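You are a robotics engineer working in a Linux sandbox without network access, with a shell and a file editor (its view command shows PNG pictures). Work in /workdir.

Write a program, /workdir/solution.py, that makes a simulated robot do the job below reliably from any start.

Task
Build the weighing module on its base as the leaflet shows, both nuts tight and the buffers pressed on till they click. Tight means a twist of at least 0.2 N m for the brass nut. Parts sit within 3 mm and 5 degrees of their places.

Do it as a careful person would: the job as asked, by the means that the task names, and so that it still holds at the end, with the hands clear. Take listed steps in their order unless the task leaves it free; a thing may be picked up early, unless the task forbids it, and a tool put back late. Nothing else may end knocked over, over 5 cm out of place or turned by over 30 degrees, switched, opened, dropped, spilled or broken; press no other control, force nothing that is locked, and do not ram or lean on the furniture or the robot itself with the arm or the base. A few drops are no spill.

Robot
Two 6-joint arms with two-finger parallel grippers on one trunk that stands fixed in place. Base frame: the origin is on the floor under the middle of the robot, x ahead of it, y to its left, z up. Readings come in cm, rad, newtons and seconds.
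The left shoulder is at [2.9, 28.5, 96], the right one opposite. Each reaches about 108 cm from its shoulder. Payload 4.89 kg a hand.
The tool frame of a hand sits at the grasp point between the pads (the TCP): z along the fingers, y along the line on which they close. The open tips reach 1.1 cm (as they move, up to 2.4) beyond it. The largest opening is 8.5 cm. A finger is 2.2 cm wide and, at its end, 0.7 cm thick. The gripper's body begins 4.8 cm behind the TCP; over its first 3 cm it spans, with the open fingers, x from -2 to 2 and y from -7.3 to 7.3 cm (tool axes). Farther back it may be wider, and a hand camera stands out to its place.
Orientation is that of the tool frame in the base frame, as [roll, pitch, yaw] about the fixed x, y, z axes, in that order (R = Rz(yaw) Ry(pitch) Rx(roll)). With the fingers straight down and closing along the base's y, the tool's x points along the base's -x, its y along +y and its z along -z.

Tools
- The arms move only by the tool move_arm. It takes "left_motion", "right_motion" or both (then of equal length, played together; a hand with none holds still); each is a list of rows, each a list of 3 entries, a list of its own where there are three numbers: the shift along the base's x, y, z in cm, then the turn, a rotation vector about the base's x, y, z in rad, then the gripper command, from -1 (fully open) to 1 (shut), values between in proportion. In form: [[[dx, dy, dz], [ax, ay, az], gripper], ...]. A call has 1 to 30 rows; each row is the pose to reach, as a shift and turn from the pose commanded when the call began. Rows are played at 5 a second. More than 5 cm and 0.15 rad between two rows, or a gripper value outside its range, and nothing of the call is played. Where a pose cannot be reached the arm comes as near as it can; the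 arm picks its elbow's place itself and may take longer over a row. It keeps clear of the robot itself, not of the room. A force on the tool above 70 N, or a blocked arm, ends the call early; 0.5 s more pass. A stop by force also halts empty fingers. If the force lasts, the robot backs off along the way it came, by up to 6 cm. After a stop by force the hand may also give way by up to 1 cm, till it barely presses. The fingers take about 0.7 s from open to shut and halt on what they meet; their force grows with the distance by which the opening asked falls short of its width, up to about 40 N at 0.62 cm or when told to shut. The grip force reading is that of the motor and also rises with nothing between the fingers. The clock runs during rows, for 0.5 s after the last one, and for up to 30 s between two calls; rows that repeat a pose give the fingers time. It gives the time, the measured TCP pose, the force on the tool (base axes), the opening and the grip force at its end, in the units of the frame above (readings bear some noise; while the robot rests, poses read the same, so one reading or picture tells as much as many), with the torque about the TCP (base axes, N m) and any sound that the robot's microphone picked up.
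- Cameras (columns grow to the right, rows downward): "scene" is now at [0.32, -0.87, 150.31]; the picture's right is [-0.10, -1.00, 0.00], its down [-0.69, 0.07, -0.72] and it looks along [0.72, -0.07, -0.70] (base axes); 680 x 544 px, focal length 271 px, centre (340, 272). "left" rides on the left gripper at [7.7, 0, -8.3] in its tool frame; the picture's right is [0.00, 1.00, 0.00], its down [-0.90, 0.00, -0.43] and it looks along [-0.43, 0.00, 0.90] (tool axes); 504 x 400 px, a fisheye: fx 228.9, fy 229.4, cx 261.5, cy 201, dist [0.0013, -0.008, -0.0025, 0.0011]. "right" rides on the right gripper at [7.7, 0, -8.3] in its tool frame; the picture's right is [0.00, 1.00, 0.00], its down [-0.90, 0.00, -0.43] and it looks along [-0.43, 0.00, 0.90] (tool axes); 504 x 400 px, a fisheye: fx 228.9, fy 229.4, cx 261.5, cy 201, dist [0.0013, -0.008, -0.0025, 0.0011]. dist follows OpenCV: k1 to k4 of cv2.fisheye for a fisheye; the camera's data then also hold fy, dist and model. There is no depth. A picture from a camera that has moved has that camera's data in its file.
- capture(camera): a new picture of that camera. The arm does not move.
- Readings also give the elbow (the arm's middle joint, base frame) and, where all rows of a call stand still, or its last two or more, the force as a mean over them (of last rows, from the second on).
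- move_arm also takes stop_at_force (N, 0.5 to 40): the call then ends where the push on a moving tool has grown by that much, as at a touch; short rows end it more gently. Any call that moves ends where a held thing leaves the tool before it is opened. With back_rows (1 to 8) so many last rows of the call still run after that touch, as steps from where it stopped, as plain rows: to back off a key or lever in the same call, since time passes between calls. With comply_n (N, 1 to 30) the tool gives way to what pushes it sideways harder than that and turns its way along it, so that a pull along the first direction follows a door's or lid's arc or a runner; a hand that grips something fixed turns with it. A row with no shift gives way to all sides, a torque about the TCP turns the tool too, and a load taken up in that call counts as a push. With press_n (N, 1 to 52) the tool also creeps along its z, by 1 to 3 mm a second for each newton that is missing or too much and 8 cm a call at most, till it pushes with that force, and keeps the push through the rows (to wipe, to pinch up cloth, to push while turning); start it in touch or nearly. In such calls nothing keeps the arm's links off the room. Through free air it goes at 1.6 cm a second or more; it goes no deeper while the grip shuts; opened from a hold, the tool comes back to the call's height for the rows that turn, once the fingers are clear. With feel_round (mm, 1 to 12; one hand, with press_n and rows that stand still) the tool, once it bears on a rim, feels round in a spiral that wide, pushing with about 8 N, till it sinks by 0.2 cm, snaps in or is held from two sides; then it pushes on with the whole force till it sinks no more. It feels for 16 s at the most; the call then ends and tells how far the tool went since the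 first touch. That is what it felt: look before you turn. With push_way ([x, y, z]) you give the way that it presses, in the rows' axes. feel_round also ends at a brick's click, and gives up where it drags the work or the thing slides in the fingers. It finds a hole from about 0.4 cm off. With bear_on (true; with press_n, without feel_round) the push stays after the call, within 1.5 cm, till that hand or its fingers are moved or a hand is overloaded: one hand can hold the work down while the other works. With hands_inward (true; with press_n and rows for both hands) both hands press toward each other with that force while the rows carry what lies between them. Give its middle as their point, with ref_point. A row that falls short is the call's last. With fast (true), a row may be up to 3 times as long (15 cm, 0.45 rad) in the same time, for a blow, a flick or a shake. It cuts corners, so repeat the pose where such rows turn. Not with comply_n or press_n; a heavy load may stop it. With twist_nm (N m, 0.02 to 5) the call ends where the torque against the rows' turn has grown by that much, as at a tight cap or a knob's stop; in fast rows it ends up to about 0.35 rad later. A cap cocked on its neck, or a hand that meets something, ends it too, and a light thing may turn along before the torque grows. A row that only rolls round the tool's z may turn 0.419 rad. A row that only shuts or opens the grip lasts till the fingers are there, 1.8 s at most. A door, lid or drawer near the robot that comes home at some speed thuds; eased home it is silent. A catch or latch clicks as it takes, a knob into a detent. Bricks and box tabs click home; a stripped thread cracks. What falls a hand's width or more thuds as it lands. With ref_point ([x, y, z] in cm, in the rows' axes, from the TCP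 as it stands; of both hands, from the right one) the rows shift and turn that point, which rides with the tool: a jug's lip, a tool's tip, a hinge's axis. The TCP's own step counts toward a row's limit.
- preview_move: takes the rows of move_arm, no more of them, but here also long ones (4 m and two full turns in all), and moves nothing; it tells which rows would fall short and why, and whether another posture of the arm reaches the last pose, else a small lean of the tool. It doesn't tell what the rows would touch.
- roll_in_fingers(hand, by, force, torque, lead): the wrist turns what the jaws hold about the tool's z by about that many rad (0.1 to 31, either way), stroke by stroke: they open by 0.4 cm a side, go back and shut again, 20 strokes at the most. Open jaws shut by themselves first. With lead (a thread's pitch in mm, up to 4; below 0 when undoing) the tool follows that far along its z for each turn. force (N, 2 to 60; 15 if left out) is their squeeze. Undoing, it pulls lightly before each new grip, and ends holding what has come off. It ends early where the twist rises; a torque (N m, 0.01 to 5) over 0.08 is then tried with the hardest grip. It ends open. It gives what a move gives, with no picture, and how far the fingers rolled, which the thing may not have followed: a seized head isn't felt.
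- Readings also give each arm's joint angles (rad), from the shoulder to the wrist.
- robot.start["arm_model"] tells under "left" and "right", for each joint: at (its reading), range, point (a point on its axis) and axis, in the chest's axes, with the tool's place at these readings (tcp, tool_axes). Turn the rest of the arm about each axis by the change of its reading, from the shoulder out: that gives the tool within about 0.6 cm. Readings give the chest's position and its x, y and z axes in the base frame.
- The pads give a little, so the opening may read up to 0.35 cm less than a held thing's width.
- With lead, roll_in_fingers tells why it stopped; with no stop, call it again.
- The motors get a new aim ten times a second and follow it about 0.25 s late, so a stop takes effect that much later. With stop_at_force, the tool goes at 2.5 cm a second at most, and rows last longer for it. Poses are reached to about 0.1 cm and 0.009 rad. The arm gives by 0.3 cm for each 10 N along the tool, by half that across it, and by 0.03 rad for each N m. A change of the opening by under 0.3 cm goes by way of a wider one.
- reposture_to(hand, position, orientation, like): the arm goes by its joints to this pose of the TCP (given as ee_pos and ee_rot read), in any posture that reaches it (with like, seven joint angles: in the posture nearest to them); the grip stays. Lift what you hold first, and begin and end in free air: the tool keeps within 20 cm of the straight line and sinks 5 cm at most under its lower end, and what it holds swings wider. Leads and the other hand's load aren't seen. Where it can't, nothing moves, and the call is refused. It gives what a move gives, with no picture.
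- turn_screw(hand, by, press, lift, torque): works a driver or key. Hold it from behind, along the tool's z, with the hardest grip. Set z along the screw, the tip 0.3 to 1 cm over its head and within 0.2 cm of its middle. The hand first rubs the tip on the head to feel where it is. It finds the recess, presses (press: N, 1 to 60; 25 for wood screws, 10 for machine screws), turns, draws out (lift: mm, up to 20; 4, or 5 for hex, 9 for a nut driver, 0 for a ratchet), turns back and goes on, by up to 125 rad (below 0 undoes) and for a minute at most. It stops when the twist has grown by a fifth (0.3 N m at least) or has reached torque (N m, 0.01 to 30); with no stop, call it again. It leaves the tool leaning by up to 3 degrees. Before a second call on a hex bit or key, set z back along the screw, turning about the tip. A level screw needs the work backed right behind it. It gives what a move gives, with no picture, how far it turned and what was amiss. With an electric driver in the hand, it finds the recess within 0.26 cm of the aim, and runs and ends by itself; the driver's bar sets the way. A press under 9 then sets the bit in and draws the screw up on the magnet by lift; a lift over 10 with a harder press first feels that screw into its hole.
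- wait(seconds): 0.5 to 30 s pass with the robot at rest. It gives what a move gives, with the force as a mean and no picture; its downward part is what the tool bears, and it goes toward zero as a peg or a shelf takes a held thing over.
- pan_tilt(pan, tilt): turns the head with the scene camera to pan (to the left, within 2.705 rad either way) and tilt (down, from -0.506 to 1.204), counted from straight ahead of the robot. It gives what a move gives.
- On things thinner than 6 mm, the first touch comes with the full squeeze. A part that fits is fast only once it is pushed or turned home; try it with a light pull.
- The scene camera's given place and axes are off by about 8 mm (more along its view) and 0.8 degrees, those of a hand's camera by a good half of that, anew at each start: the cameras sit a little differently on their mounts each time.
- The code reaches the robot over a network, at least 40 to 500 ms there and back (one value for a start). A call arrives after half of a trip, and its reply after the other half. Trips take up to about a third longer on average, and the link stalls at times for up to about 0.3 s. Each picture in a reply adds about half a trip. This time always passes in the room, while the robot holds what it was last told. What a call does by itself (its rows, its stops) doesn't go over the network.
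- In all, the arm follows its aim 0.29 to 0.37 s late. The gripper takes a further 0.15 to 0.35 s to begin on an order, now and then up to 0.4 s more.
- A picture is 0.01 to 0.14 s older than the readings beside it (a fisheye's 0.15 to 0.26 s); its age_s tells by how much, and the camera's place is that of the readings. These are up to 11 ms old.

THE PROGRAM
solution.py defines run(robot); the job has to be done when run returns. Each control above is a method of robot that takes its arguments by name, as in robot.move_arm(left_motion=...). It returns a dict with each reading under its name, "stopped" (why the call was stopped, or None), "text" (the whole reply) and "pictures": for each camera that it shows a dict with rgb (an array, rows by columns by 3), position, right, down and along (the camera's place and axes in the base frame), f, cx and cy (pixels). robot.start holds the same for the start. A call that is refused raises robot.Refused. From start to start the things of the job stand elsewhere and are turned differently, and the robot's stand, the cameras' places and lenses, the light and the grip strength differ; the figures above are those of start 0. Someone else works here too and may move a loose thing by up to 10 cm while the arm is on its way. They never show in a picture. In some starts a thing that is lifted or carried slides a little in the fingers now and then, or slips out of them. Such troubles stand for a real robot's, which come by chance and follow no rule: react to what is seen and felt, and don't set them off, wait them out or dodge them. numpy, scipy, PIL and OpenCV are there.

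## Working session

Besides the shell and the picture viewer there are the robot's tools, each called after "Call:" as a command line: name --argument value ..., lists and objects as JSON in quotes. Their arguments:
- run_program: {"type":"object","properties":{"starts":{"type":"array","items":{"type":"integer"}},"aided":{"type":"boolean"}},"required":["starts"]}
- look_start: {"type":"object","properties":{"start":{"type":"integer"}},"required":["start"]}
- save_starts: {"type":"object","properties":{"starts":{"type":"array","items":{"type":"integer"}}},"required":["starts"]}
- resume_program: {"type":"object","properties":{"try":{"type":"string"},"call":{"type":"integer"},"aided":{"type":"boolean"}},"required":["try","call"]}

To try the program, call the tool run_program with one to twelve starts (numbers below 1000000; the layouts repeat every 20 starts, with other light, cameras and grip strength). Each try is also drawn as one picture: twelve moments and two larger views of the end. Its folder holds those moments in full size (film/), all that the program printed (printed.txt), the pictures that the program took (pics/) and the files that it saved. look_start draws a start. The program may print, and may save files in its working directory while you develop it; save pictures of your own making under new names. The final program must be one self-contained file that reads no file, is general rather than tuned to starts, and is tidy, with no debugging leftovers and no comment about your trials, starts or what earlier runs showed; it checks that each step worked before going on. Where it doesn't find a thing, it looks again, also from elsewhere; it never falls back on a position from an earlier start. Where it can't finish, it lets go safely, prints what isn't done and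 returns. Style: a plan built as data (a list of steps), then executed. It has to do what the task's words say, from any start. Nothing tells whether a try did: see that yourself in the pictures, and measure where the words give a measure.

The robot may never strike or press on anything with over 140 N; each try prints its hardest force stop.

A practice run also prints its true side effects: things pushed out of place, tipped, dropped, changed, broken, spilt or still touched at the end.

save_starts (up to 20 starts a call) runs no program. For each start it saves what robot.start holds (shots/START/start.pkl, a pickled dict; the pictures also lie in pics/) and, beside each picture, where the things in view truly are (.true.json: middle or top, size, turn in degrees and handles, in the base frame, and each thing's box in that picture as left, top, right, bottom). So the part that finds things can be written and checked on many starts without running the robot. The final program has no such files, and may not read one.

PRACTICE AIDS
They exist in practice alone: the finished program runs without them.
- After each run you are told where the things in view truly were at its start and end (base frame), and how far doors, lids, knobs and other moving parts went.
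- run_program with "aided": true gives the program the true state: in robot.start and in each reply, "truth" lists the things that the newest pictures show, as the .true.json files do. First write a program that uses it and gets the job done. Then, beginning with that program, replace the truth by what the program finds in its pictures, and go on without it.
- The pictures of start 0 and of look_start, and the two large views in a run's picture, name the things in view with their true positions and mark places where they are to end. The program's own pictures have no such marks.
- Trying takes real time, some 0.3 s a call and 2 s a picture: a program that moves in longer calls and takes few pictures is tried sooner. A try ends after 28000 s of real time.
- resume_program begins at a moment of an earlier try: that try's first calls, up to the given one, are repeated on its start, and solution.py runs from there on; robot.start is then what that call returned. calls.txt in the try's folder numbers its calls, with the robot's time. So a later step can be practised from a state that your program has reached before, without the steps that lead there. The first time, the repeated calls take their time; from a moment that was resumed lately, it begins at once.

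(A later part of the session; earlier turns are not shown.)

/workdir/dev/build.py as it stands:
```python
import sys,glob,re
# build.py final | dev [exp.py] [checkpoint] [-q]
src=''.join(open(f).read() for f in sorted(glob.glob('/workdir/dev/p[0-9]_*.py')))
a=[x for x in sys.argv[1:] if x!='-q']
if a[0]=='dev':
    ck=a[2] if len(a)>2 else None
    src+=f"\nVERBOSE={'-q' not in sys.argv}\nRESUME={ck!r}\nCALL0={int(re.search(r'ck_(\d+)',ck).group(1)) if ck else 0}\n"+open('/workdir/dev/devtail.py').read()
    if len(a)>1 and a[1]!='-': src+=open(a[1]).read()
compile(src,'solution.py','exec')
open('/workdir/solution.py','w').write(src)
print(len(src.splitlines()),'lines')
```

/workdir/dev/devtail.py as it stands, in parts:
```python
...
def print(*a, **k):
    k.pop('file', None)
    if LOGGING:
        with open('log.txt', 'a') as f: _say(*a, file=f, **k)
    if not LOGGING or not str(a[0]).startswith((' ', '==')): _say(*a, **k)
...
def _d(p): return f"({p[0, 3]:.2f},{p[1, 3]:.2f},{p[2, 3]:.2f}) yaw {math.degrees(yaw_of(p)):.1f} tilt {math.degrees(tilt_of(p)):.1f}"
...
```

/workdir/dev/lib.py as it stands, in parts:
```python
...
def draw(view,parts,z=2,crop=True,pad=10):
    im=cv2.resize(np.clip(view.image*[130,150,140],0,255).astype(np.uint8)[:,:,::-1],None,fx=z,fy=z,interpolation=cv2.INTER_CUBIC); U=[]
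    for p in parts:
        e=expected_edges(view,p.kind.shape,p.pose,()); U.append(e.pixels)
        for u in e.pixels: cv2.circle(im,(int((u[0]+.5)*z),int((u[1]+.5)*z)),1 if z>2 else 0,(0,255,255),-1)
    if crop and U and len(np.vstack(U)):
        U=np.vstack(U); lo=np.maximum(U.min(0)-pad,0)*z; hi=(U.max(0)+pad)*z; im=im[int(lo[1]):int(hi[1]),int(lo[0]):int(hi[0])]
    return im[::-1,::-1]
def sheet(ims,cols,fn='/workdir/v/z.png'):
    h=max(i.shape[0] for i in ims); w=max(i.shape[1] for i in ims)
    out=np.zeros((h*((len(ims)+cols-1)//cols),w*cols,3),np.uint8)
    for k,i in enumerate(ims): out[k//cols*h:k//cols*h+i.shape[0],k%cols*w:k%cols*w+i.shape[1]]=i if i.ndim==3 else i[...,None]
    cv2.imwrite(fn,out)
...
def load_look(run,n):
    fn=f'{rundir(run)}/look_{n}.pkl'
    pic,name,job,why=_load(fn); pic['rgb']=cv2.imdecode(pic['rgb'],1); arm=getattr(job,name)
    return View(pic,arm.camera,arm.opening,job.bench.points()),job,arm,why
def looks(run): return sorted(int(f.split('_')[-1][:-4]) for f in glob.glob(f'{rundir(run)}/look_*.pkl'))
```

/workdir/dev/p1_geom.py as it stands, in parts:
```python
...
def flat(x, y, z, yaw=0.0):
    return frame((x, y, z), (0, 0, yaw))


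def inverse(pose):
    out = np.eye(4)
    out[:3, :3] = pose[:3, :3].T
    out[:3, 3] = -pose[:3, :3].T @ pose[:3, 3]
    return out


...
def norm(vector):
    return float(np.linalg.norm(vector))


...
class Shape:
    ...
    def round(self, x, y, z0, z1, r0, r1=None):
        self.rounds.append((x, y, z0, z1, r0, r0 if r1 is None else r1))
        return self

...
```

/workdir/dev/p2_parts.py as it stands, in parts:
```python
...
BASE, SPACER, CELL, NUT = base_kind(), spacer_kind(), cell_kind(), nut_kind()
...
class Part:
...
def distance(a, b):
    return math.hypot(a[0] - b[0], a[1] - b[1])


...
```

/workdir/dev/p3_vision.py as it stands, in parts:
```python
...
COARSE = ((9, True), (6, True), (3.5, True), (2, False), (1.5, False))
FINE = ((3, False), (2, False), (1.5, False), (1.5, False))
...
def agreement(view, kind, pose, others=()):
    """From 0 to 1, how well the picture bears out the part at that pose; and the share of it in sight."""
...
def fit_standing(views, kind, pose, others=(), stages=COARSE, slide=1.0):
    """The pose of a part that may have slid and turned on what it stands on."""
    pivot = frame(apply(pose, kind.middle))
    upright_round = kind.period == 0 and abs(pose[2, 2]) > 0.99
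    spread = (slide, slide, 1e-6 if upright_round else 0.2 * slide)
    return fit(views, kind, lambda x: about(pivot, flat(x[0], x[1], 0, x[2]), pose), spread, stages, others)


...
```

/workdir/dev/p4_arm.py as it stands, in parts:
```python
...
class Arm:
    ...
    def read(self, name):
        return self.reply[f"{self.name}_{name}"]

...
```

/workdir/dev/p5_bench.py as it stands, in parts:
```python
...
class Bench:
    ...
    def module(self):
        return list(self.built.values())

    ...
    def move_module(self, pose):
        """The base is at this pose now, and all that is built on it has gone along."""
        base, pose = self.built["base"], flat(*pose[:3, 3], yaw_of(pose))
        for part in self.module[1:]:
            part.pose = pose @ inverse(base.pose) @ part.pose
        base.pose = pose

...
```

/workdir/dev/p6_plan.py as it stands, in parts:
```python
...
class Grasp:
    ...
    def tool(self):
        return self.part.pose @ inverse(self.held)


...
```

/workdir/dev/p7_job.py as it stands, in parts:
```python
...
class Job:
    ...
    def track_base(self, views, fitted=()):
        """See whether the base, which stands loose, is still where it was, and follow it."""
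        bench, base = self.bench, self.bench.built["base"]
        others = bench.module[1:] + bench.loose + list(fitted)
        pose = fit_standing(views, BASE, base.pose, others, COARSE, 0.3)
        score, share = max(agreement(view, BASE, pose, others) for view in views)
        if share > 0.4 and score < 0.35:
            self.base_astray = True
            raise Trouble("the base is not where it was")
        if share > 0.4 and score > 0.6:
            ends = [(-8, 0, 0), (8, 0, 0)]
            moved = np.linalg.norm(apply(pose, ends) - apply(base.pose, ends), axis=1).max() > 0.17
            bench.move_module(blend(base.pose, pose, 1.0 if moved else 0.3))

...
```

```bash
cd /workdir/dev; cat p3_vision.py
```

```text
# ----------------------------------------------------------------------------
# Pictures
# ----------------------------------------------------------------------------


def ramp(value, low, high):
    return np.clip((value - low) / (high - low), 0, 1)


def sample(image, pixels, mode=cv2.INTER_LINEAR):
    pixels = pixels.astype(np.float32)
    if pixels.ndim == 2:
        return sample(image, pixels[:, None], mode)[:, 0]
    return cv2.remap(image, pixels[..., 0], pixels[..., 1], mode, borderMode=cv2.BORDER_REPLICATE)


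def picture_pose(picture):
    axes = np.stack([picture["right"], picture["down"], picture["along"]], 1)
    return frame(picture["position"], Rotation.from_matrix(axes).as_rotvec())


class Camera:
    """A hand's camera: its given mount, the correction of that mount, and the bench's hue in it."""

    def __init__(self, picture, tool):
        self.mount, self.count = np.eye(4), 0
        self.correction = np.eye(4)
        self.hue = None
        self.note_mount(picture, tool)

    def note_mount(self, picture, tool):
        """Average the given mount over the pictures, as each reading bears some noise."""
        self.count += 1
        self.mount = blend(self.mount, inverse(tool) @ picture_pose(picture), 1 / self.count)


class View:
    """A fisheye picture, its colours divided by that of the bench."""

    LAST_CLEAR_ROW = 288

    def __init__(self, picture, camera, opening, bench_points):
        self.lens, self.camera, self.fingers = picture, camera, finger_shape(opening)
        self.given = picture_pose(picture)
        self.tool = self.given @ inverse(camera.mount)
        rgb = cv2.GaussianBlur(np.asarray(picture["rgb"], np.float32), (0, 0), 0.6)
        self.image = rgb / self._bench_colour(rgb, bench_points)
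        logs = np.log(cv2.GaussianBlur(self.image, (0, 0), 0.6) + 0.05)
        self.redness, self.blueness = logs[..., 0] - logs[..., 1], logs[..., 2] - logs[..., 1]
        self.lightness = logs.mean(2)
        self.maps = {}

    def _bench_colour(self, rgb, bench_points):
        colours = sample(rgb, self.pixels(bench_points[self.shows(bench_points)].reshape(-1, 3))) + 1
        hues = np.log(colours[:, [0, 2]] / colours[:, 1:2])
        hue = np.median(hues, 0) if self.camera.hue is None else self.camera.hue
        alike = np.ones(len(hues), bool)
        for width in (0.09, 0.06, 0.04):
            near = np.linalg.norm(hues - hue, axis=1) < width
            if near.sum() >= 10:
                alike, hue = near, np.median(hues[near], 0)
        self.camera.hue = hue
        return (np.median(colours[alike, 1]) * np.exp([hue[0], 0, hue[1]])).astype(np.float32)

    @property
    def pose(self):
        return self.given @ self.camera.correction

    def project(self, points):
        """Pixels of points that are given in the camera's frame."""
        x, y, z = points[..., 0], points[..., 1], points[..., 2]
        off_axis = np.hypot(x, y) + 1e-9
        angle = np.arctan2(off_axis, z)
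        k, a2 = self.lens["dist"], angle * angle
        scale = angle * (1 + a2 * (k[0] + a2 * (k[1] + a2 * (k[2] + a2 * k[3])))) / off_axis
        return np.stack([self.lens["cx"] + self.lens["f"] * scale * x, self.lens["cy"] + self.lens["fy"] * scale * y], -1)

    def pixels(self, points):
        return self.project(apply(inverse(self.pose), points))

    def shows(self, points, others=(), grown=-0.02):
        """Which points are in the picture and behind neither the fingers nor the other parts."""
        u, v = self.pixels(points).T
        clear = (v > 5) & (v < self.LAST_CLEAR_ROW) & (np.hypot(u - self.lens["cx"], v - self.lens["cy"]) < 232)
        for shape, pose, grow in [(self.fingers, self.tool, 0.12)] + [(p.kind.shape, p.pose, grown) for p in others]:
            into = inverse(pose)
            clear &= ~shape.hides(apply(into, self.pose[:3, 3]), apply(into, points), grow)
        return clear

    def tint(self, colour):
        """For each pixel, from 0 to 1, how much it is of that colour."""
        if colour not in self.maps:
            red, blue, light = self.redness, self.blueness, self.lightness
            pale = (1 - ramp(np.abs(red - blue), 0.3, 0.55)) * (1 - ramp(red - 0.1, 0.25, 0.5))
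            self.maps[colour] = {
                "bench": lambda: (1 - ramp(np.hypot(red, blue), 0.05, 0.1)) * ramp(light, -0.9, -0.65),
                "blue": lambda: ramp(blue - red, 0.3, 0.7),
                "red": lambda: ramp(red + 0.5 * blue, 0.3, 0.7) * ramp(red - blue, 0.2, 0.4),
                "brass": lambda: ramp(0.3 * red - blue, 0.15, 0.6) * (1 - ramp(red + 0.7 * blue, 0.2, 0.5)),
                "black": lambda: ramp(-light, 0.6, 1.1) * pale,
                "steel": lambda: ramp(red + 0.3 * blue, 0.03, 0.1) * ramp(red - blue, -0.11, -0.05) * pale * ramp(light, -1.15, -0.85),
                "slate": lambda: ramp(blue, 0.04, 0.13) * ramp(-light, 0.1, 0.35) * pale,
            }[colour]().astype(np.float32)
        return self.maps[colour]


# ----------------------------------------------------------------------------
# Fitting a part's edges to pictures
# ----------------------------------------------------------------------------


@dataclass
class Edges:
    """Edge points of a part as one picture would show them."""
    points: np.ndarray
    pixels: np.ndarray
    normals: np.ndarray     # across the edge in the picture; outward on the outline
    outer: np.ndarray
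    share: float            # of the part's edge points, those that nothing else hides


def expected_edges(view, shape, pose, others):
    to_camera = inverse(view.pose) @ pose
    eye = inverse(to_camera)[:3, 3]
    points, tangents = shape.edges(eye)
    front = ~shape.hides(eye, points)
    points, tangents = points[front], tangents[front]
    shown = view.shows(apply(pose, points), others)
    points, tangents = points[shown], tangents[shown]
    side = np.cross(points - eye, tangents)
    side *= 0.04 / (np.linalg.norm(side, axis=1, keepdims=True) + 1e-9)
    this, that = (shape.hides(eye, eye + 3 * (points + way - eye), 0) for way in (side, -side))
    side[this] *= -1
    pixels = view.project(apply(to_camera, points))
    along = view.project(apply(to_camera, points + 0.05 * tangents)) - pixels
    normals = along[:, ::-1] * (-1, 1) / (np.linalg.norm(along, axis=1, keepdims=True) + 1e-9)
    normals[((view.project(apply(to_camera, points + side)) - pixels) * normals).sum(1) < 0] *= -1
    return Edges(points, pixels, normals, this != that, shown.mean() if len(shown) else 0.0)


def find_steps(image, edges, reach, falling):
    """Across each edge point: where the picture changes most within `reach` pixels, and how strongly."""
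    steps = np.arange(-reach - 1, reach + 1.01, 0.5)
    line = edges.pixels[:, None] + steps[None, :, None] * edges.normals[:, None]
    beside = (edges.normals[:, ::-1] * (-1, 1))[:, None]
    profile = sum(sample(image, line + k * beside, cv2.INTER_CUBIC) for k in (-0.8, 0, 0.8)) / 3
    change = profile[:, :-2] - profile[:, 2:]
    if not falling:
        change = np.linalg.norm(change, axis=2) / np.sqrt(profile[:, 1:-1].mean(2) + 0.1)
    before, here, after = change[:, :-2], change[:, 1:-1], change[:, 2:]
    steps = steps[2:-2]
    peaks = np.where((here >= before) & (here >= after), here, 0) * np.exp(-0.5 * (steps / reach) ** 2)
    rows, best = np.arange(len(peaks)), peaks.argmax(1)
    before, here, after = before[rows, best], here[rows, best], after[rows, best]
    offset = steps[best] + 0.25 * (before - after) / np.minimum(before - 2 * here + after, -1e-6)
    return offset, np.where(peaks[rows, best] > 0, here, 0)


def crowded(edges):
    """Inner edge points that run too close beside another edge to be told from it."""
    apart = edges.pixels[None] - edges.pixels[:, None]
    across = np.abs((apart * edges.normals[:, None]).sum(2))
    close = (across > 0.7) & (across < 2.6) & (np.linalg.norm(apart, axis=2) < 4)
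    return (close & (np.abs(edges.normals @ edges.normals.T) > 0.95)).any(1) & ~edges.outer


def match_edges(view, kind, pose, others, reach, by_colour):
    """The part's edge points, where the picture has them, their normals and their weights."""
    look = kind.look(pose)
    edges = expected_edges(view, look.outline if by_colour or kind is BASE else look.edges, pose, others)
    if len(edges.points) < 4:
        return np.zeros((0, 3)), np.zeros((0, 2)), np.zeros((0, 2)), np.zeros(0)
    offset, strength = find_steps(view.tint(kind.colour) if by_colour else view.image, edges, reach, by_colour)
    weight = ramp(strength, 0.05, 0.2) if by_colour else ramp(strength, 0.025, 0.1)
    use = edges.outer if by_colour or kind in (BASE, BUFFER) else ~crowded(edges)
    found = edges.pixels + offset[:, None] * edges.normals
    return edges.points[use], found[use], edges.normals[use], weight[use]


COARSE = ((9, True), (6, True), (3.5, True), (2, False), (1.5, False))
FINE = ((3, False), (2, False), (1.5, False), (1.5, False))


def fit(views, kind, arrange, spread, stages, others=()):
    """Parameters x, within about `spread` of zero, for which the kind's edges match the views.

    arrange(x) gives the part's pose; it may also adjust the cameras.
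    """
    x, prior = np.zeros(len(spread)), np.diag(1 / np.square(spread))
    for reach, by_colour in stages:
        pose = arrange(x)
        matches = [match_edges(view, kind, pose, others, reach, by_colour) for view in views]
        weight = np.concatenate([match[3] for match in matches])

        def misfit(x):
            pose = arrange(x)
            return np.concatenate([((view.project(apply(inverse(view.pose) @ pose, points)) - found) * normals).sum(1)
                                   for view, (points, found, normals, _) in zip(views, matches)])

        error = misfit(x)
        slope = np.stack([(misfit(x + 1e-5 * unit) - error) / 1e-5 for unit in np.eye(len(x))], 1)
        step = np.zeros(len(x))
        for width in (1.0, 0.5, 0.3, 0.3):
            trust = (weight / (1 + ((error + slope @ step) / (width * reach)) ** 2))[:, None] * slope
            step = -np.linalg.solve(trust.T @ slope + prior, trust.T @ error + prior @ x)
        x = x + step
    return arrange(x)


def agreement(view, kind, pose, others=()):
    """From 0 to 1, how well the picture bears out the part at that pose; and the share of it in sight."""
    edges = expected_edges(view, kind.look(pose).outline, pose, others)
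    if edges.outer.sum() < 8:
        return 0.0, 0.0
    pixels, normals = edges.pixels[edges.outer], edges.normals[edges.outer]
    tint = view.tint(kind.colour)
    colour = np.clip(sample(tint, pixels - 2.2 * normals) - 0.7 * sample(tint, pixels + 2.2 * normals), 0, 1).mean()
    points, found, _, weight = match_edges(view, kind, pose, others, 2.5, False)
    off = np.linalg.norm(found - view.pixels(apply(pose, points)), axis=1)
    edge = (weight * np.exp(-0.5 * (off / 0.9) ** 2)).sum() / max(len(off), 1)
    return math.sqrt(colour * edge), edges.share


def bench_around(view, kind, pose, others):
    """The share of the bench's colour just outside the part's outline."""
    edges = expected_edges(view, kind.shape, pose, others)
    scale = view.lens["f"] / norm(pose[:3, 3] - view.pose[:3, 3])
    around = (edges.pixels + (2 + 0.5 * scale) * edges.normals)[edges.outer]
    return float(sample(view.tint("bench"), around).mean()) if len(around) else 0.0


def fit_standing(views, kind, pose, others=(), stages=COARSE, slide=1.0):
    """The pose of a part that may have slid and turned on what it stands on."""
    pivot = frame(apply(pose, kind.middle))
    upright_round = kind.period == 0 and abs(pose[2, 2]) > 0.99
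    spread = (slide, slide, 1e-6 if upright_round else 0.2 * slide)
    return fit(views, kind, lambda x: about(pivot, flat(x[0], x[1], 0, x[2]), pose), spread, stages, others)


def fit_free(views, kind, pose, others):
    """The pose of a part that may also sit high or askew."""
    pivot, tilt = frame(apply(pose, kind.middle)), 0.03 if kind.radius > 3 else 0.003
    spread = (0.4, 0.4, 0.4, tilt, tilt, 0.1 if kind.period else 1e-6)
    poses = [fit(views, kind, lambda x: about(pivot, frame(x[:3], x[3:]), pose), spread, stages, others) for stages in (FINE, COARSE)]
    return max(poses, key=lambda pose: sum(agreement(view, kind, pose, others)[0] for view in views))


def fit_held(view, held, width):
    """Where the picture has the part in the fingers, which may have slid or swung between the pads."""
    kind, start = held.kind, view.tool @ held.pose
    pads = view.tool @ frame((0, 0, tip_reach(width) - 0.8))

    def best(starts, spread, stages):
        poses = [fit([view], kind, lambda x: about(pads, frame(x[:3], x[3:]), pose), spread, each) for pose in starts for each in stages]
        return max(((agreement(view, kind, pose)[0], pose) for pose in poses), key=lambda pair: pair[0])

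    firm_score, firm = best([start], (0.3, 0.03, 0.03, 0.003, 0.005, 0.01), (FINE, COARSE))
    slides = [frame((x, 0, z), (0, swing, 0)) for x, z, swing in ((0, 0.6, 0), (0.6, 0.3, 0), (-0.6, 0.3, 0), (0, 0.2, 0.2), (0, 0.2, -0.2))]
    loose_spread = (0.5, 0.03, 0.5, 0.003, 0.2, 0.01)
    score, loose = max(best([firm], loose_spread, [FINE]), best([about(pads, slide, start) for slide in slides], loose_spread, [COARSE + FINE[2:]]),
                       key=lambda pair: pair[0])
    ends = np.array([kind.low, kind.high]) if kind.period else np.array([(0, 0, 0), (0, 0, kind.high[2])])
    slid = np.linalg.norm(apply(loose, ends) - apply(firm, ends), axis=1).max() > 0.25 and score > firm_score + 0.02
    return (loose, score) if slid else (firm, firm_score)


# ----------------------------------------------------------------------------
# Finding parts on the bench
# ----------------------------------------------------------------------------

GRID = 0.2


def grid_points(x0, x1, y0, y1, z, step):
    x, y = np.meshgrid(np.arange(x0, x1 + 1e-6, step), np.arange(y0, y1 + 1e-6, step), indexing="ij")
    return np.stack([x, y, np.full_like(x, z)], -1)


def footprint_kernel(outline, yaw):
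    """Positive over what the outline covers from above, negative on a ring round that."""
    half = GRID * math.ceil((norm(outline.bounds()[1][:2]) + 1.0) / GRID)
    points = grid_points(-half, half, -half, half, -1, GRID)
    inside = outline.hides(np.array([0, 0, 1e4]), apply(flat(0, 0, 0, -yaw), points.reshape(-1, 3)), 0).reshape(points.shape[:2])
    around = (cv2.distanceTransform(np.uint8(~inside), cv2.DIST_L2, 3) * GRID < 1.0) & ~inside
    return (inside / inside.sum() - 0.8 * around / around.sum()).astype(np.float32)


def candidates(view, kind, level, region, others):
    """Poses at which the picture, laid onto the bench, has a patch of the kind's colour and form."""
    outline = kind.looks[0].outline
    points = grid_points(*region, level + np.mean(outline.bounds(), 0)[2], GRID)
    shown = view.shows(points.reshape(-1, 3), others).reshape(points.shape[:2])
    tint = sample(view.tint(kind.colour), view.pixels(points)) * shown.astype(np.float32)
    if tint.max() < 0.5:
        return []
    yaws = np.arange(0, math.pi, math.pi / 18) if kind.period else [0.0]
    scores = np.stack([cv2.filter2D(tint, -1, footprint_kernel(outline, yaw), borderType=cv2.BORDER_CONSTANT) for yaw in yaws])
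    best, found = scores.max(0), []
    while best.max() > 0.35 and len(found) < 8:
        i, j = np.unravel_index(best.argmax(), best.shape)
        found.append(flat(*points[i, j, :2], level, yaws[scores[:, i, j].argmax()]))
        best[np.linalg.norm(points[..., :2] - points[i, j, :2], axis=2) < max(kind.radius, 1.6)] = 0
    return found


def marks_match(view, pose, others):
    """How much of the load cell's holes and pins the picture has where this pose puts them."""
    points, found, _, weight = match_edges(view, CELL, pose, others, 2, False)
    marks = np.linalg.norm(points[:, None] - CELL.look(pose).outline.points, axis=2).min(1, initial=9) > 0.35
    marks &= np.abs(points[:, 0]) > 2
    off = np.linalg.norm(found - view.pixels(apply(pose, points)), axis=1)
    return (weight * np.exp(-0.5 * off ** 2))[marks].sum() / max(marks.sum(), 1)


def hole_darkness(view, pose, others):
    """How much darker than the face round them the picture is where this pose puts the load cell's holes."""
    up, darkness = CELL.look(pose).up[2], []
    for x in (-5.2, -3.0) if up else ():
        inside, around = (apply(pose, (x, 0, 1.1 + 1.1 * up) + radius * ring(12)) for radius in (0.17, 0.75))
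        if view.shows(around, others).all():
            darkness.append(np.median(sample(view.lightness, view.pixels(around))) - sample(view.lightness, view.pixels(inside)).mean())
    return float(np.clip(np.mean(darkness), 0, 1)) if darkness else 0.25


def rate(view, kind, pose, others):
    """How sure a sighting is, and the share of the part that is in sight. Only its marks tell the load cell's ends apart."""
    score, share = agreement(view, kind, pose, others)
    if kind is CELL:
        score = 0.75 * score + 0.45 * marks_match(view, pose, others) + 0.25 * (hole_darkness(view, pose, others) - 0.25)
    return score, share


def detect(view, kind, level, region, others=()):
    """The parts of a kind that the picture shows standing on the bench, in a region (x0, x1, y0, y1)."""
    parts = []
    for pose in candidates(view, kind, level, region, others):
        for turn in (0, kind.period / 2) if kind in (CELL, PAN) else (0,):
            fitted = fit_standing([view], kind, pose @ flat(0, 0, 0, turn), others)
            score, share = rate(view, kind, fitted, others)
            if score > (0.45 if kind.period else 0.55) and share > 0.6 and bench_around(view, kind, fitted, others) > 0.5:
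                parts.append(Part(kind, fitted, score))
    kept = []
    for part in sorted(parts, key=lambda part: -part.score):
        if all(distance(part.centre, other.centre) > 1.1 * kind.high[1] + 0.5 + 2 * (kind is CELL) for other in kept):
            kept.append(part)
    return kept
```

```bash
cd /workdir/dev; cat lib.py; cat log.sh lg.sh; for s in 7 8 12 13; do echo "== $s"; ./log.sh 18_$s 'base moved|look right for (measure_hold|inspect|study|look_from)|inspect|^==' 110 | grep -B2 'base moved' | head -30; done
```

```text
import glob,pickle,json,time,sys
for _f in sorted(glob.glob('/workdir/dev/p[0-9]_*.py')): exec(compile(open(_f).read(),_f,'exec'))
np.set_printoptions(precision=3,suppress=True,linewidth=170)
BP=grid_points(62,104,-60,24,74,1.0).reshape(-1,3)
def tool_of(r,h): return frame(r[h+'_ee_pos'],Rotation.from_euler('xyz',r[h+'_ee_rot']).as_rotvec())
def draw(view,parts,z=2,crop=True,pad=10):
    im=cv2.resize(np.clip(view.image*[130,150,140],0,255).astype(np.uint8)[:,:,::-1],None,fx=z,fy=z,interpolation=cv2.INTER_CUBIC); U=[]
    for p in parts:
        e=expected_edges(view,p.kind.shape,p.pose,()); U.append(e.pixels)
        for u in e.pixels: cv2.circle(im,(int((u[0]+.5)*z),int((u[1]+.5)*z)),1 if z>2 else 0,(0,255,255),-1)
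    if crop and U and len(np.vstack(U)):
        U=np.vstack(U); lo=np.maximum(U.min(0)-pad,0)*z; hi=(U.max(0)+pad)*z; im=im[int(lo[1]):int(hi[1]),int(lo[0]):int(hi[0])]
    return im[::-1,::-1]
def sheet(ims,cols,fn='/workdir/v/z.png'):
    h=max(i.shape[0] for i in ims); w=max(i.shape[1] for i in ims)
    out=np.zeros((h*((len(ims)+cols-1)//cols),w*cols,3),np.uint8)
    for k,i in enumerate(ims): out[k//cols*h:k//cols*h+i.shape[0],k%cols*w:k%cols*w+i.shape[1]]=i if i.ndim==3 else i[...,None]
    cv2.imwrite(fn,out)
VERBOSE=False;RESUME=None;CALL0=None
_t=open('/workdir/dev/devtail.py').read(); exec(_t[:_t.index("_wrap(Job, 'look'")])
def rundir(run):
    r,_,s=str(run).partition('_'); return glob.glob(f'/workdir/runs/{int(r):03d}_start{s or "*"}')[0]
def load_look(run,n):
    fn=f'{rundir(run)}/look_{n}.pkl'
    pic,name,job,why=_load(fn); pic['rgb']=cv2.imdecode(pic['rgb'],1); arm=getattr(job,name)
    return View(pic,arm.camera,arm.opening,job.bench.points()),job,arm,why
def looks(run): return sorted(int(f.split('_')[-1][:-4]) for f in glob.glob(f'{rundir(run)}/look_*.pkl'))
#!/bin/bash
# log.sh run_start [pattern] [width]
r=${1%%_*}; s=${1##*_}
cat /workdir/runs/$(printf %03d $r)_start$s/log.txt | grep -v '^     TEXT *$' | grep -v 'TEXT stopped in row [0-9]* (right hand): the force on the tool changed' | sed -E "s/move_arm //; s/; the commanded pose.*//; s/'stop_at_force'/saf/; s/the force on the tool changed by as much as was asked/FORCE/g; s/ \((right|left) hand\)//g; s/stopped in row/row/g; s/, 'push_way': \[0, 0, -1\]//; s/it sank and bears again, or is held from two sides/SANK/g" | grep -E "${2:-.}" | cut -c1-${3:-300}
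#!/bin/bash
# lg.sh run_start from to [pattern]: compact log between two call numbers
./log.sh $1 . 600 | awk -v a=$2 -v b=$3 'match($0,/^  \[[0-9]+\]/){n=substr($0,4,RLENGTH-4)+0} n>=a && n<=b' | grep -v -E '^     TEXT (row|the right|fingers)|^  truth $|^[a-z ]+[0-9]?: the |look (right|left) for' | grep -E "${4:-.}" | sed -E 's/ g=[0-9.]+//; s/t=([0-9]+)\.[0-9] ([rl]) n=[0-9]+ +/t\1 \2 /; s/.press_n.: ([0-9]+), .feel_round.: /FEEL\1 /; s/the right tool went since the first touch/went/; s/, /,/g; s/ r=\[/ r[/; s/ p=\[/ [/' | cut -c1-${5:-200}
== 7
  [129] look right for measure_hold
  [131] look right for measure_hold
  base moved (0.27,0.02,0.00) yaw 0.3 tilt 0.0
  [141] look right for inspect
  [143] look right for look_from
  base moved (-0.28,-0.02,0.00) yaw -0.3 tilt 0.0
== 8
== line_up load cell (checkpoint 97)
  [99] look right for measure_hold
  base moved (0.29,0.05,0.00) yaw 0.4 tilt 0.0
--
  [110] look right for inspect
  [112] look right for look_from
  base moved (-0.26,-0.05,0.00) yaw -0.3 tilt 0.0
== 12
== line_up lower spacer (checkpoint 49)
  [52] look right for measure_hold
  base moved (0.24,-0.02,0.00) yaw 0.2 tilt 0.0
--
  [62] look right for inspect
  [64] look right for look_from
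  base moved (-0.23,0.01,0.00) yaw -0.2 tilt 0.0
--
== line_up load cell (checkpoint 143)
  [145] look right for measure_hold
  base moved (0.21,-0.04,0.00) yaw -0.0 tilt 0.0
  [147] look right for measure_hold
  base moved (-0.24,0.04,0.00) yaw 0.3 tilt 0.0
== 13
  [141] look right for inspect
  [143] look right for look_from
  base moved (0.08,-0.10,0.00) yaw 0.4 tilt 0.0
```

```bash
cd /workdir; ls runs | tail -20
```

```text
017_start13
017_start14
017_start4
017_start5
017_start6
017_start7
017_start8
017_start9
018_start0
018_start1
018_start10
018_start12
018_start13
018_start2
018_start3
018_start4
018_start6
018_start7
018_start8
018_start9
```

```bash
cd /workdir/dev; cat > t17.py <<'E'
from lib import *
ims=[]
for run,n in (('18_7',131),('18_8',99),('18_12',52),('18_12',145)):
    v,job,arm,why=load_look(run,n); b=job.bench; base=b.built['base']
    others=b.module[1:]+b.loose+[Part(arm.held.kind,v.tool@arm.held.pose)]
    pose=fit_standing([v],BASE,base.pose,others,COARSE,0.3)
    fine=fit_standing([v],BASE,base.pose,others,FINE,0.3)
    print(run,n,_d(inverse(base.pose)@pose),np.round(agreement(v,BASE,pose,others),2),'old',np.round(agreement(v,BASE,base.pose,others),2),'fine',_d(inverse(base.pose)@fine),np.round(agreement(v,BASE,fine,others),2))
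    ims.append(draw(v,[Part(BASE,pose)],2,crop=False)[200:])
sheet(ims,2)
im=cv2.imread('/workdir/v/z.png'); cv2.imwrite('/workdir/v/z.png',cv2.resize(im,None,fx=.7,fy=.7,interpolation=cv2.INTER_AREA))
E
python t17.py
```

```text
Traceback (most recent call last):
  File "/workdir/dev/t17.py", line 8, in <module>
    print(run,n,_d(inverse(base.pose)@pose),np.round(agreement(v,BASE,pose,others),2),'old',np.round(agreement(v,BASE,base.pose,others),2),'fine',_d(inverse(base.pose)@fine),np.round(agreement(v,BASE,fine,others),2))
                ^^
NameError: name '_d' is not defined. Did you mean: 'id'?
```

View /workdir/v/z.png

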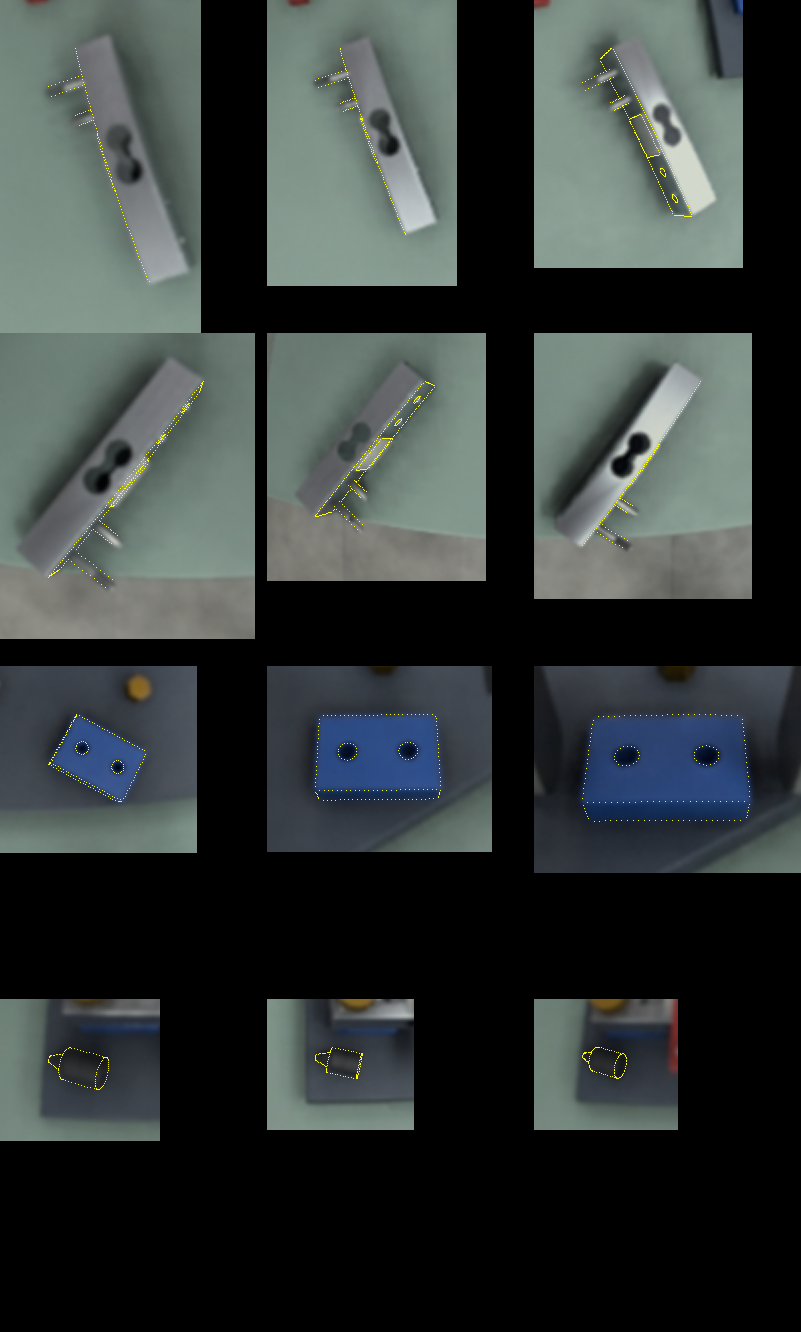

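```bash
cd /workdir/dev; sed -i 's/^from lib import \*/exec(open("lib.py").read())/' t17.py; python t17.py
```

```text
18_7 131 (0.27,0.02,0.00) yaw 0.3 tilt 0.0 [0.77 0.53] old [0.74 0.54] fine (-0.02,-0.00,0.00) yaw 0.1 tilt 0.0 [0.72 0.54]
18_8 99 (0.29,0.05,0.00) yaw 0.4 tilt 0.0 [0.84 0.55] old [0.75 0.56] fine (0.03,0.01,0.00) yaw 0.0 tilt 0.0 [0.81 0.56]
18_12 52 (0.24,-0.02,0.00) yaw 0.2 tilt 0.0 [0.8  0.52] old [0.81 0.52] fine (-0.00,-0.03,0.00) yaw 0.1 tilt 0.0 [0.83 0.52]
18_12 145 (0.21,-0.04,0.00) yaw -0.0 tilt 0.0 [0.79 0.52] old [0.78 0.52] fine (-0.01,-0.06,0.00) yaw -0.2 tilt 0.0 [0.82 0.52]
```

View /workdir/v/z.png

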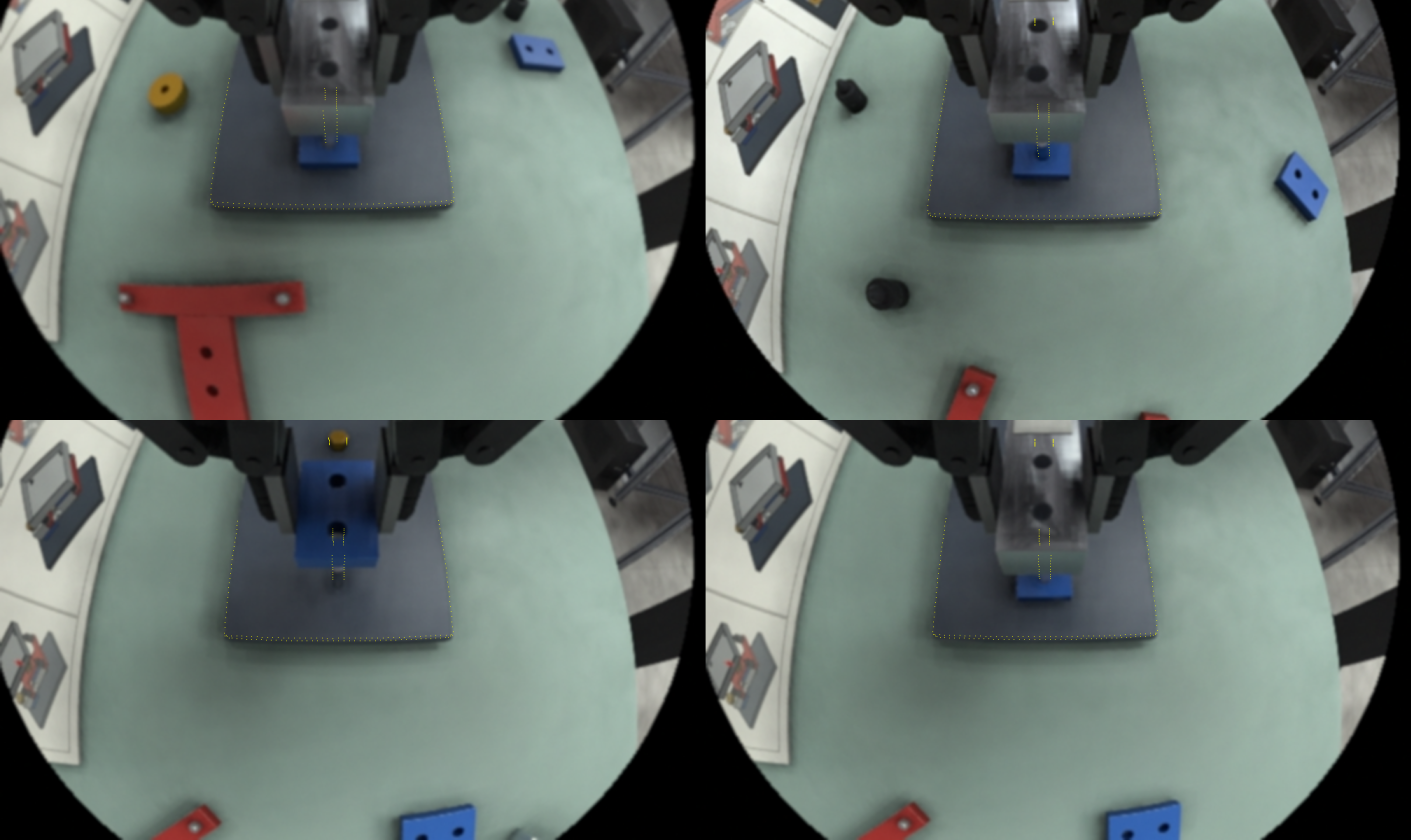

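```bash
cd /workdir/dev; python - <<'E'
s=open('p7_job.py').read()
old='''        pose = fit_standing(views, BASE, base.pose, others, COARSE, 0.3)
        score, share = max(agreement(view, BASE, pose, others) for view in views)
'''
new='''        poses = [fit_standing(views, BASE, base.pose, others, stages, 0.3) for stages in (FINE, COARSE)]
        near, far = [(*max(agreement(view, BASE, pose, others) for view in views), pose) for pose in poses]
        score, share, pose = far if far[0] > near[0] + 0.08 else near
'''
assert old in s
open('p7_job.py','w').write(s.replace(old,new))
E
cat > t18.py <<'E'
exec(open("lib.py").read())
import sys
# track_base on all measure_hold looks, with the base estimate displaced
rng=np.random.default_rng(0)
for run in sys.argv[1:]:
    out=[]
    for n in looks(run):
        v,job,arm,why=load_look(run,n)
        if why!='measure_hold': continue
        b=job.bench; true=b.built['base'].pose.copy()
        if distance(true[:3,3],arm.aim[:3,3])>12: continue
        fitted=[Part(arm.held.kind,v.tool@arm.held.pose)]
        row=[]
        for d in ((0,0),(0.3,0),(-0.3,0),(0,0.3),(0.6,0.3)):
            b.move_module(true@flat(*d,0,0))
            try: job.track_base([v],fitted)
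            except Trouble: row.append('T'); continue
            row.append('%.2f'%norm((inverse(true)@b.built['base'].pose)[:2,3]))
        print(run,n,arm.held.kind.name,*row)
E
python t18.py 18_7 18_8 18_12 17_5
```

```text
18_7 51 spacer block 0.01 0.03 0.01 0.02 0.04
18_7 53 spacer block 0.00 0.30 0.30 0.01 0.60
18_7 129 load cell 0.01 0.30 0.03 0.03 0.31
18_7 131 load cell 0.01 0.29 0.27 0.02 0.27
18_8 77 spacer block 0.01 0.02 0.05 0.03 0.01
18_8 79 spacer block 0.02 0.30 0.30 0.06 0.54
18_8 99 load cell 0.01 0.30 0.29 0.03 0.29
18_8 101 load cell 0.01 0.03 0.29 0.03 0.03
18_12 52 spacer block 0.01 0.28 0.24 0.02 0.24
18_12 54 spacer block 0.01 0.02 0.28 0.02 0.04
18_12 145 load cell 0.02 0.28 0.22 0.16 0.22
18_12 147 load cell 0.02 0.25 0.28 0.06 0.25
17_5 51 spacer block 0.01 0.30 0.09 0.05 0.60
17_5 53 spacer block 0.01 0.30 0.30 0.02 0.60
17_5 74 load cell 0.00 0.01 0.01 0.01 0.01
17_5 76 load cell 0.01 0.03 0.03 0.03 0.03
17_5 98 brass nut 0.17 0.17 0.17 0.17 0.17
17_5 100 brass nut 0.01 0.03 0.03 0.12 0.03
17_5 128 spacer block 0.04 0.13 0.13 0.13 0.13
17_5 130 spacer block 0.03 0.11 0.11 0.11 0.11
17_5 167 pan carrier 0.03 0.10 0.10 0.10 0.10
17_5 169 pan carrier 0.01 0.05 0.05 0.05 0.05
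17_5 189 brass nut 0.03 0.08 0.08 0.08 0.08
17_5 191 brass nut 0.02 0.06 0.15 0.05 0.05
17_5 218 pan buffer 0.03 0.10 0.10 0.10 0.10
17_5 220 pan buffer 0.02 0.08 0.08 0.08 0.08
17_5 238 pan buffer 0.03 0.10 0.10 0.10 0.10
17_5 240 pan buffer 0.01 0.02 0.02 0.02 0.02
17_5 259 pan buffer 0.02 0.07 0.07 0.07 0.07
17_5 261 pan buffer 0.02 0.07 0.07 0.07 0.07
17_5 279 pan buffer 0.03 0.09 0.08 0.08 0.09
17_5 281 pan buffer 0.01 0.05 0.04 0.05 0.05
17_5 301 weighing pan 0.03 0.09 0.09 0.09 0.09
17_5 303 weighing pan 0.03 0.09 0.09 0.08 0.08
```

```bash
cd /workdir/dev; python build.py dev -
```

```text
2077 lines
```

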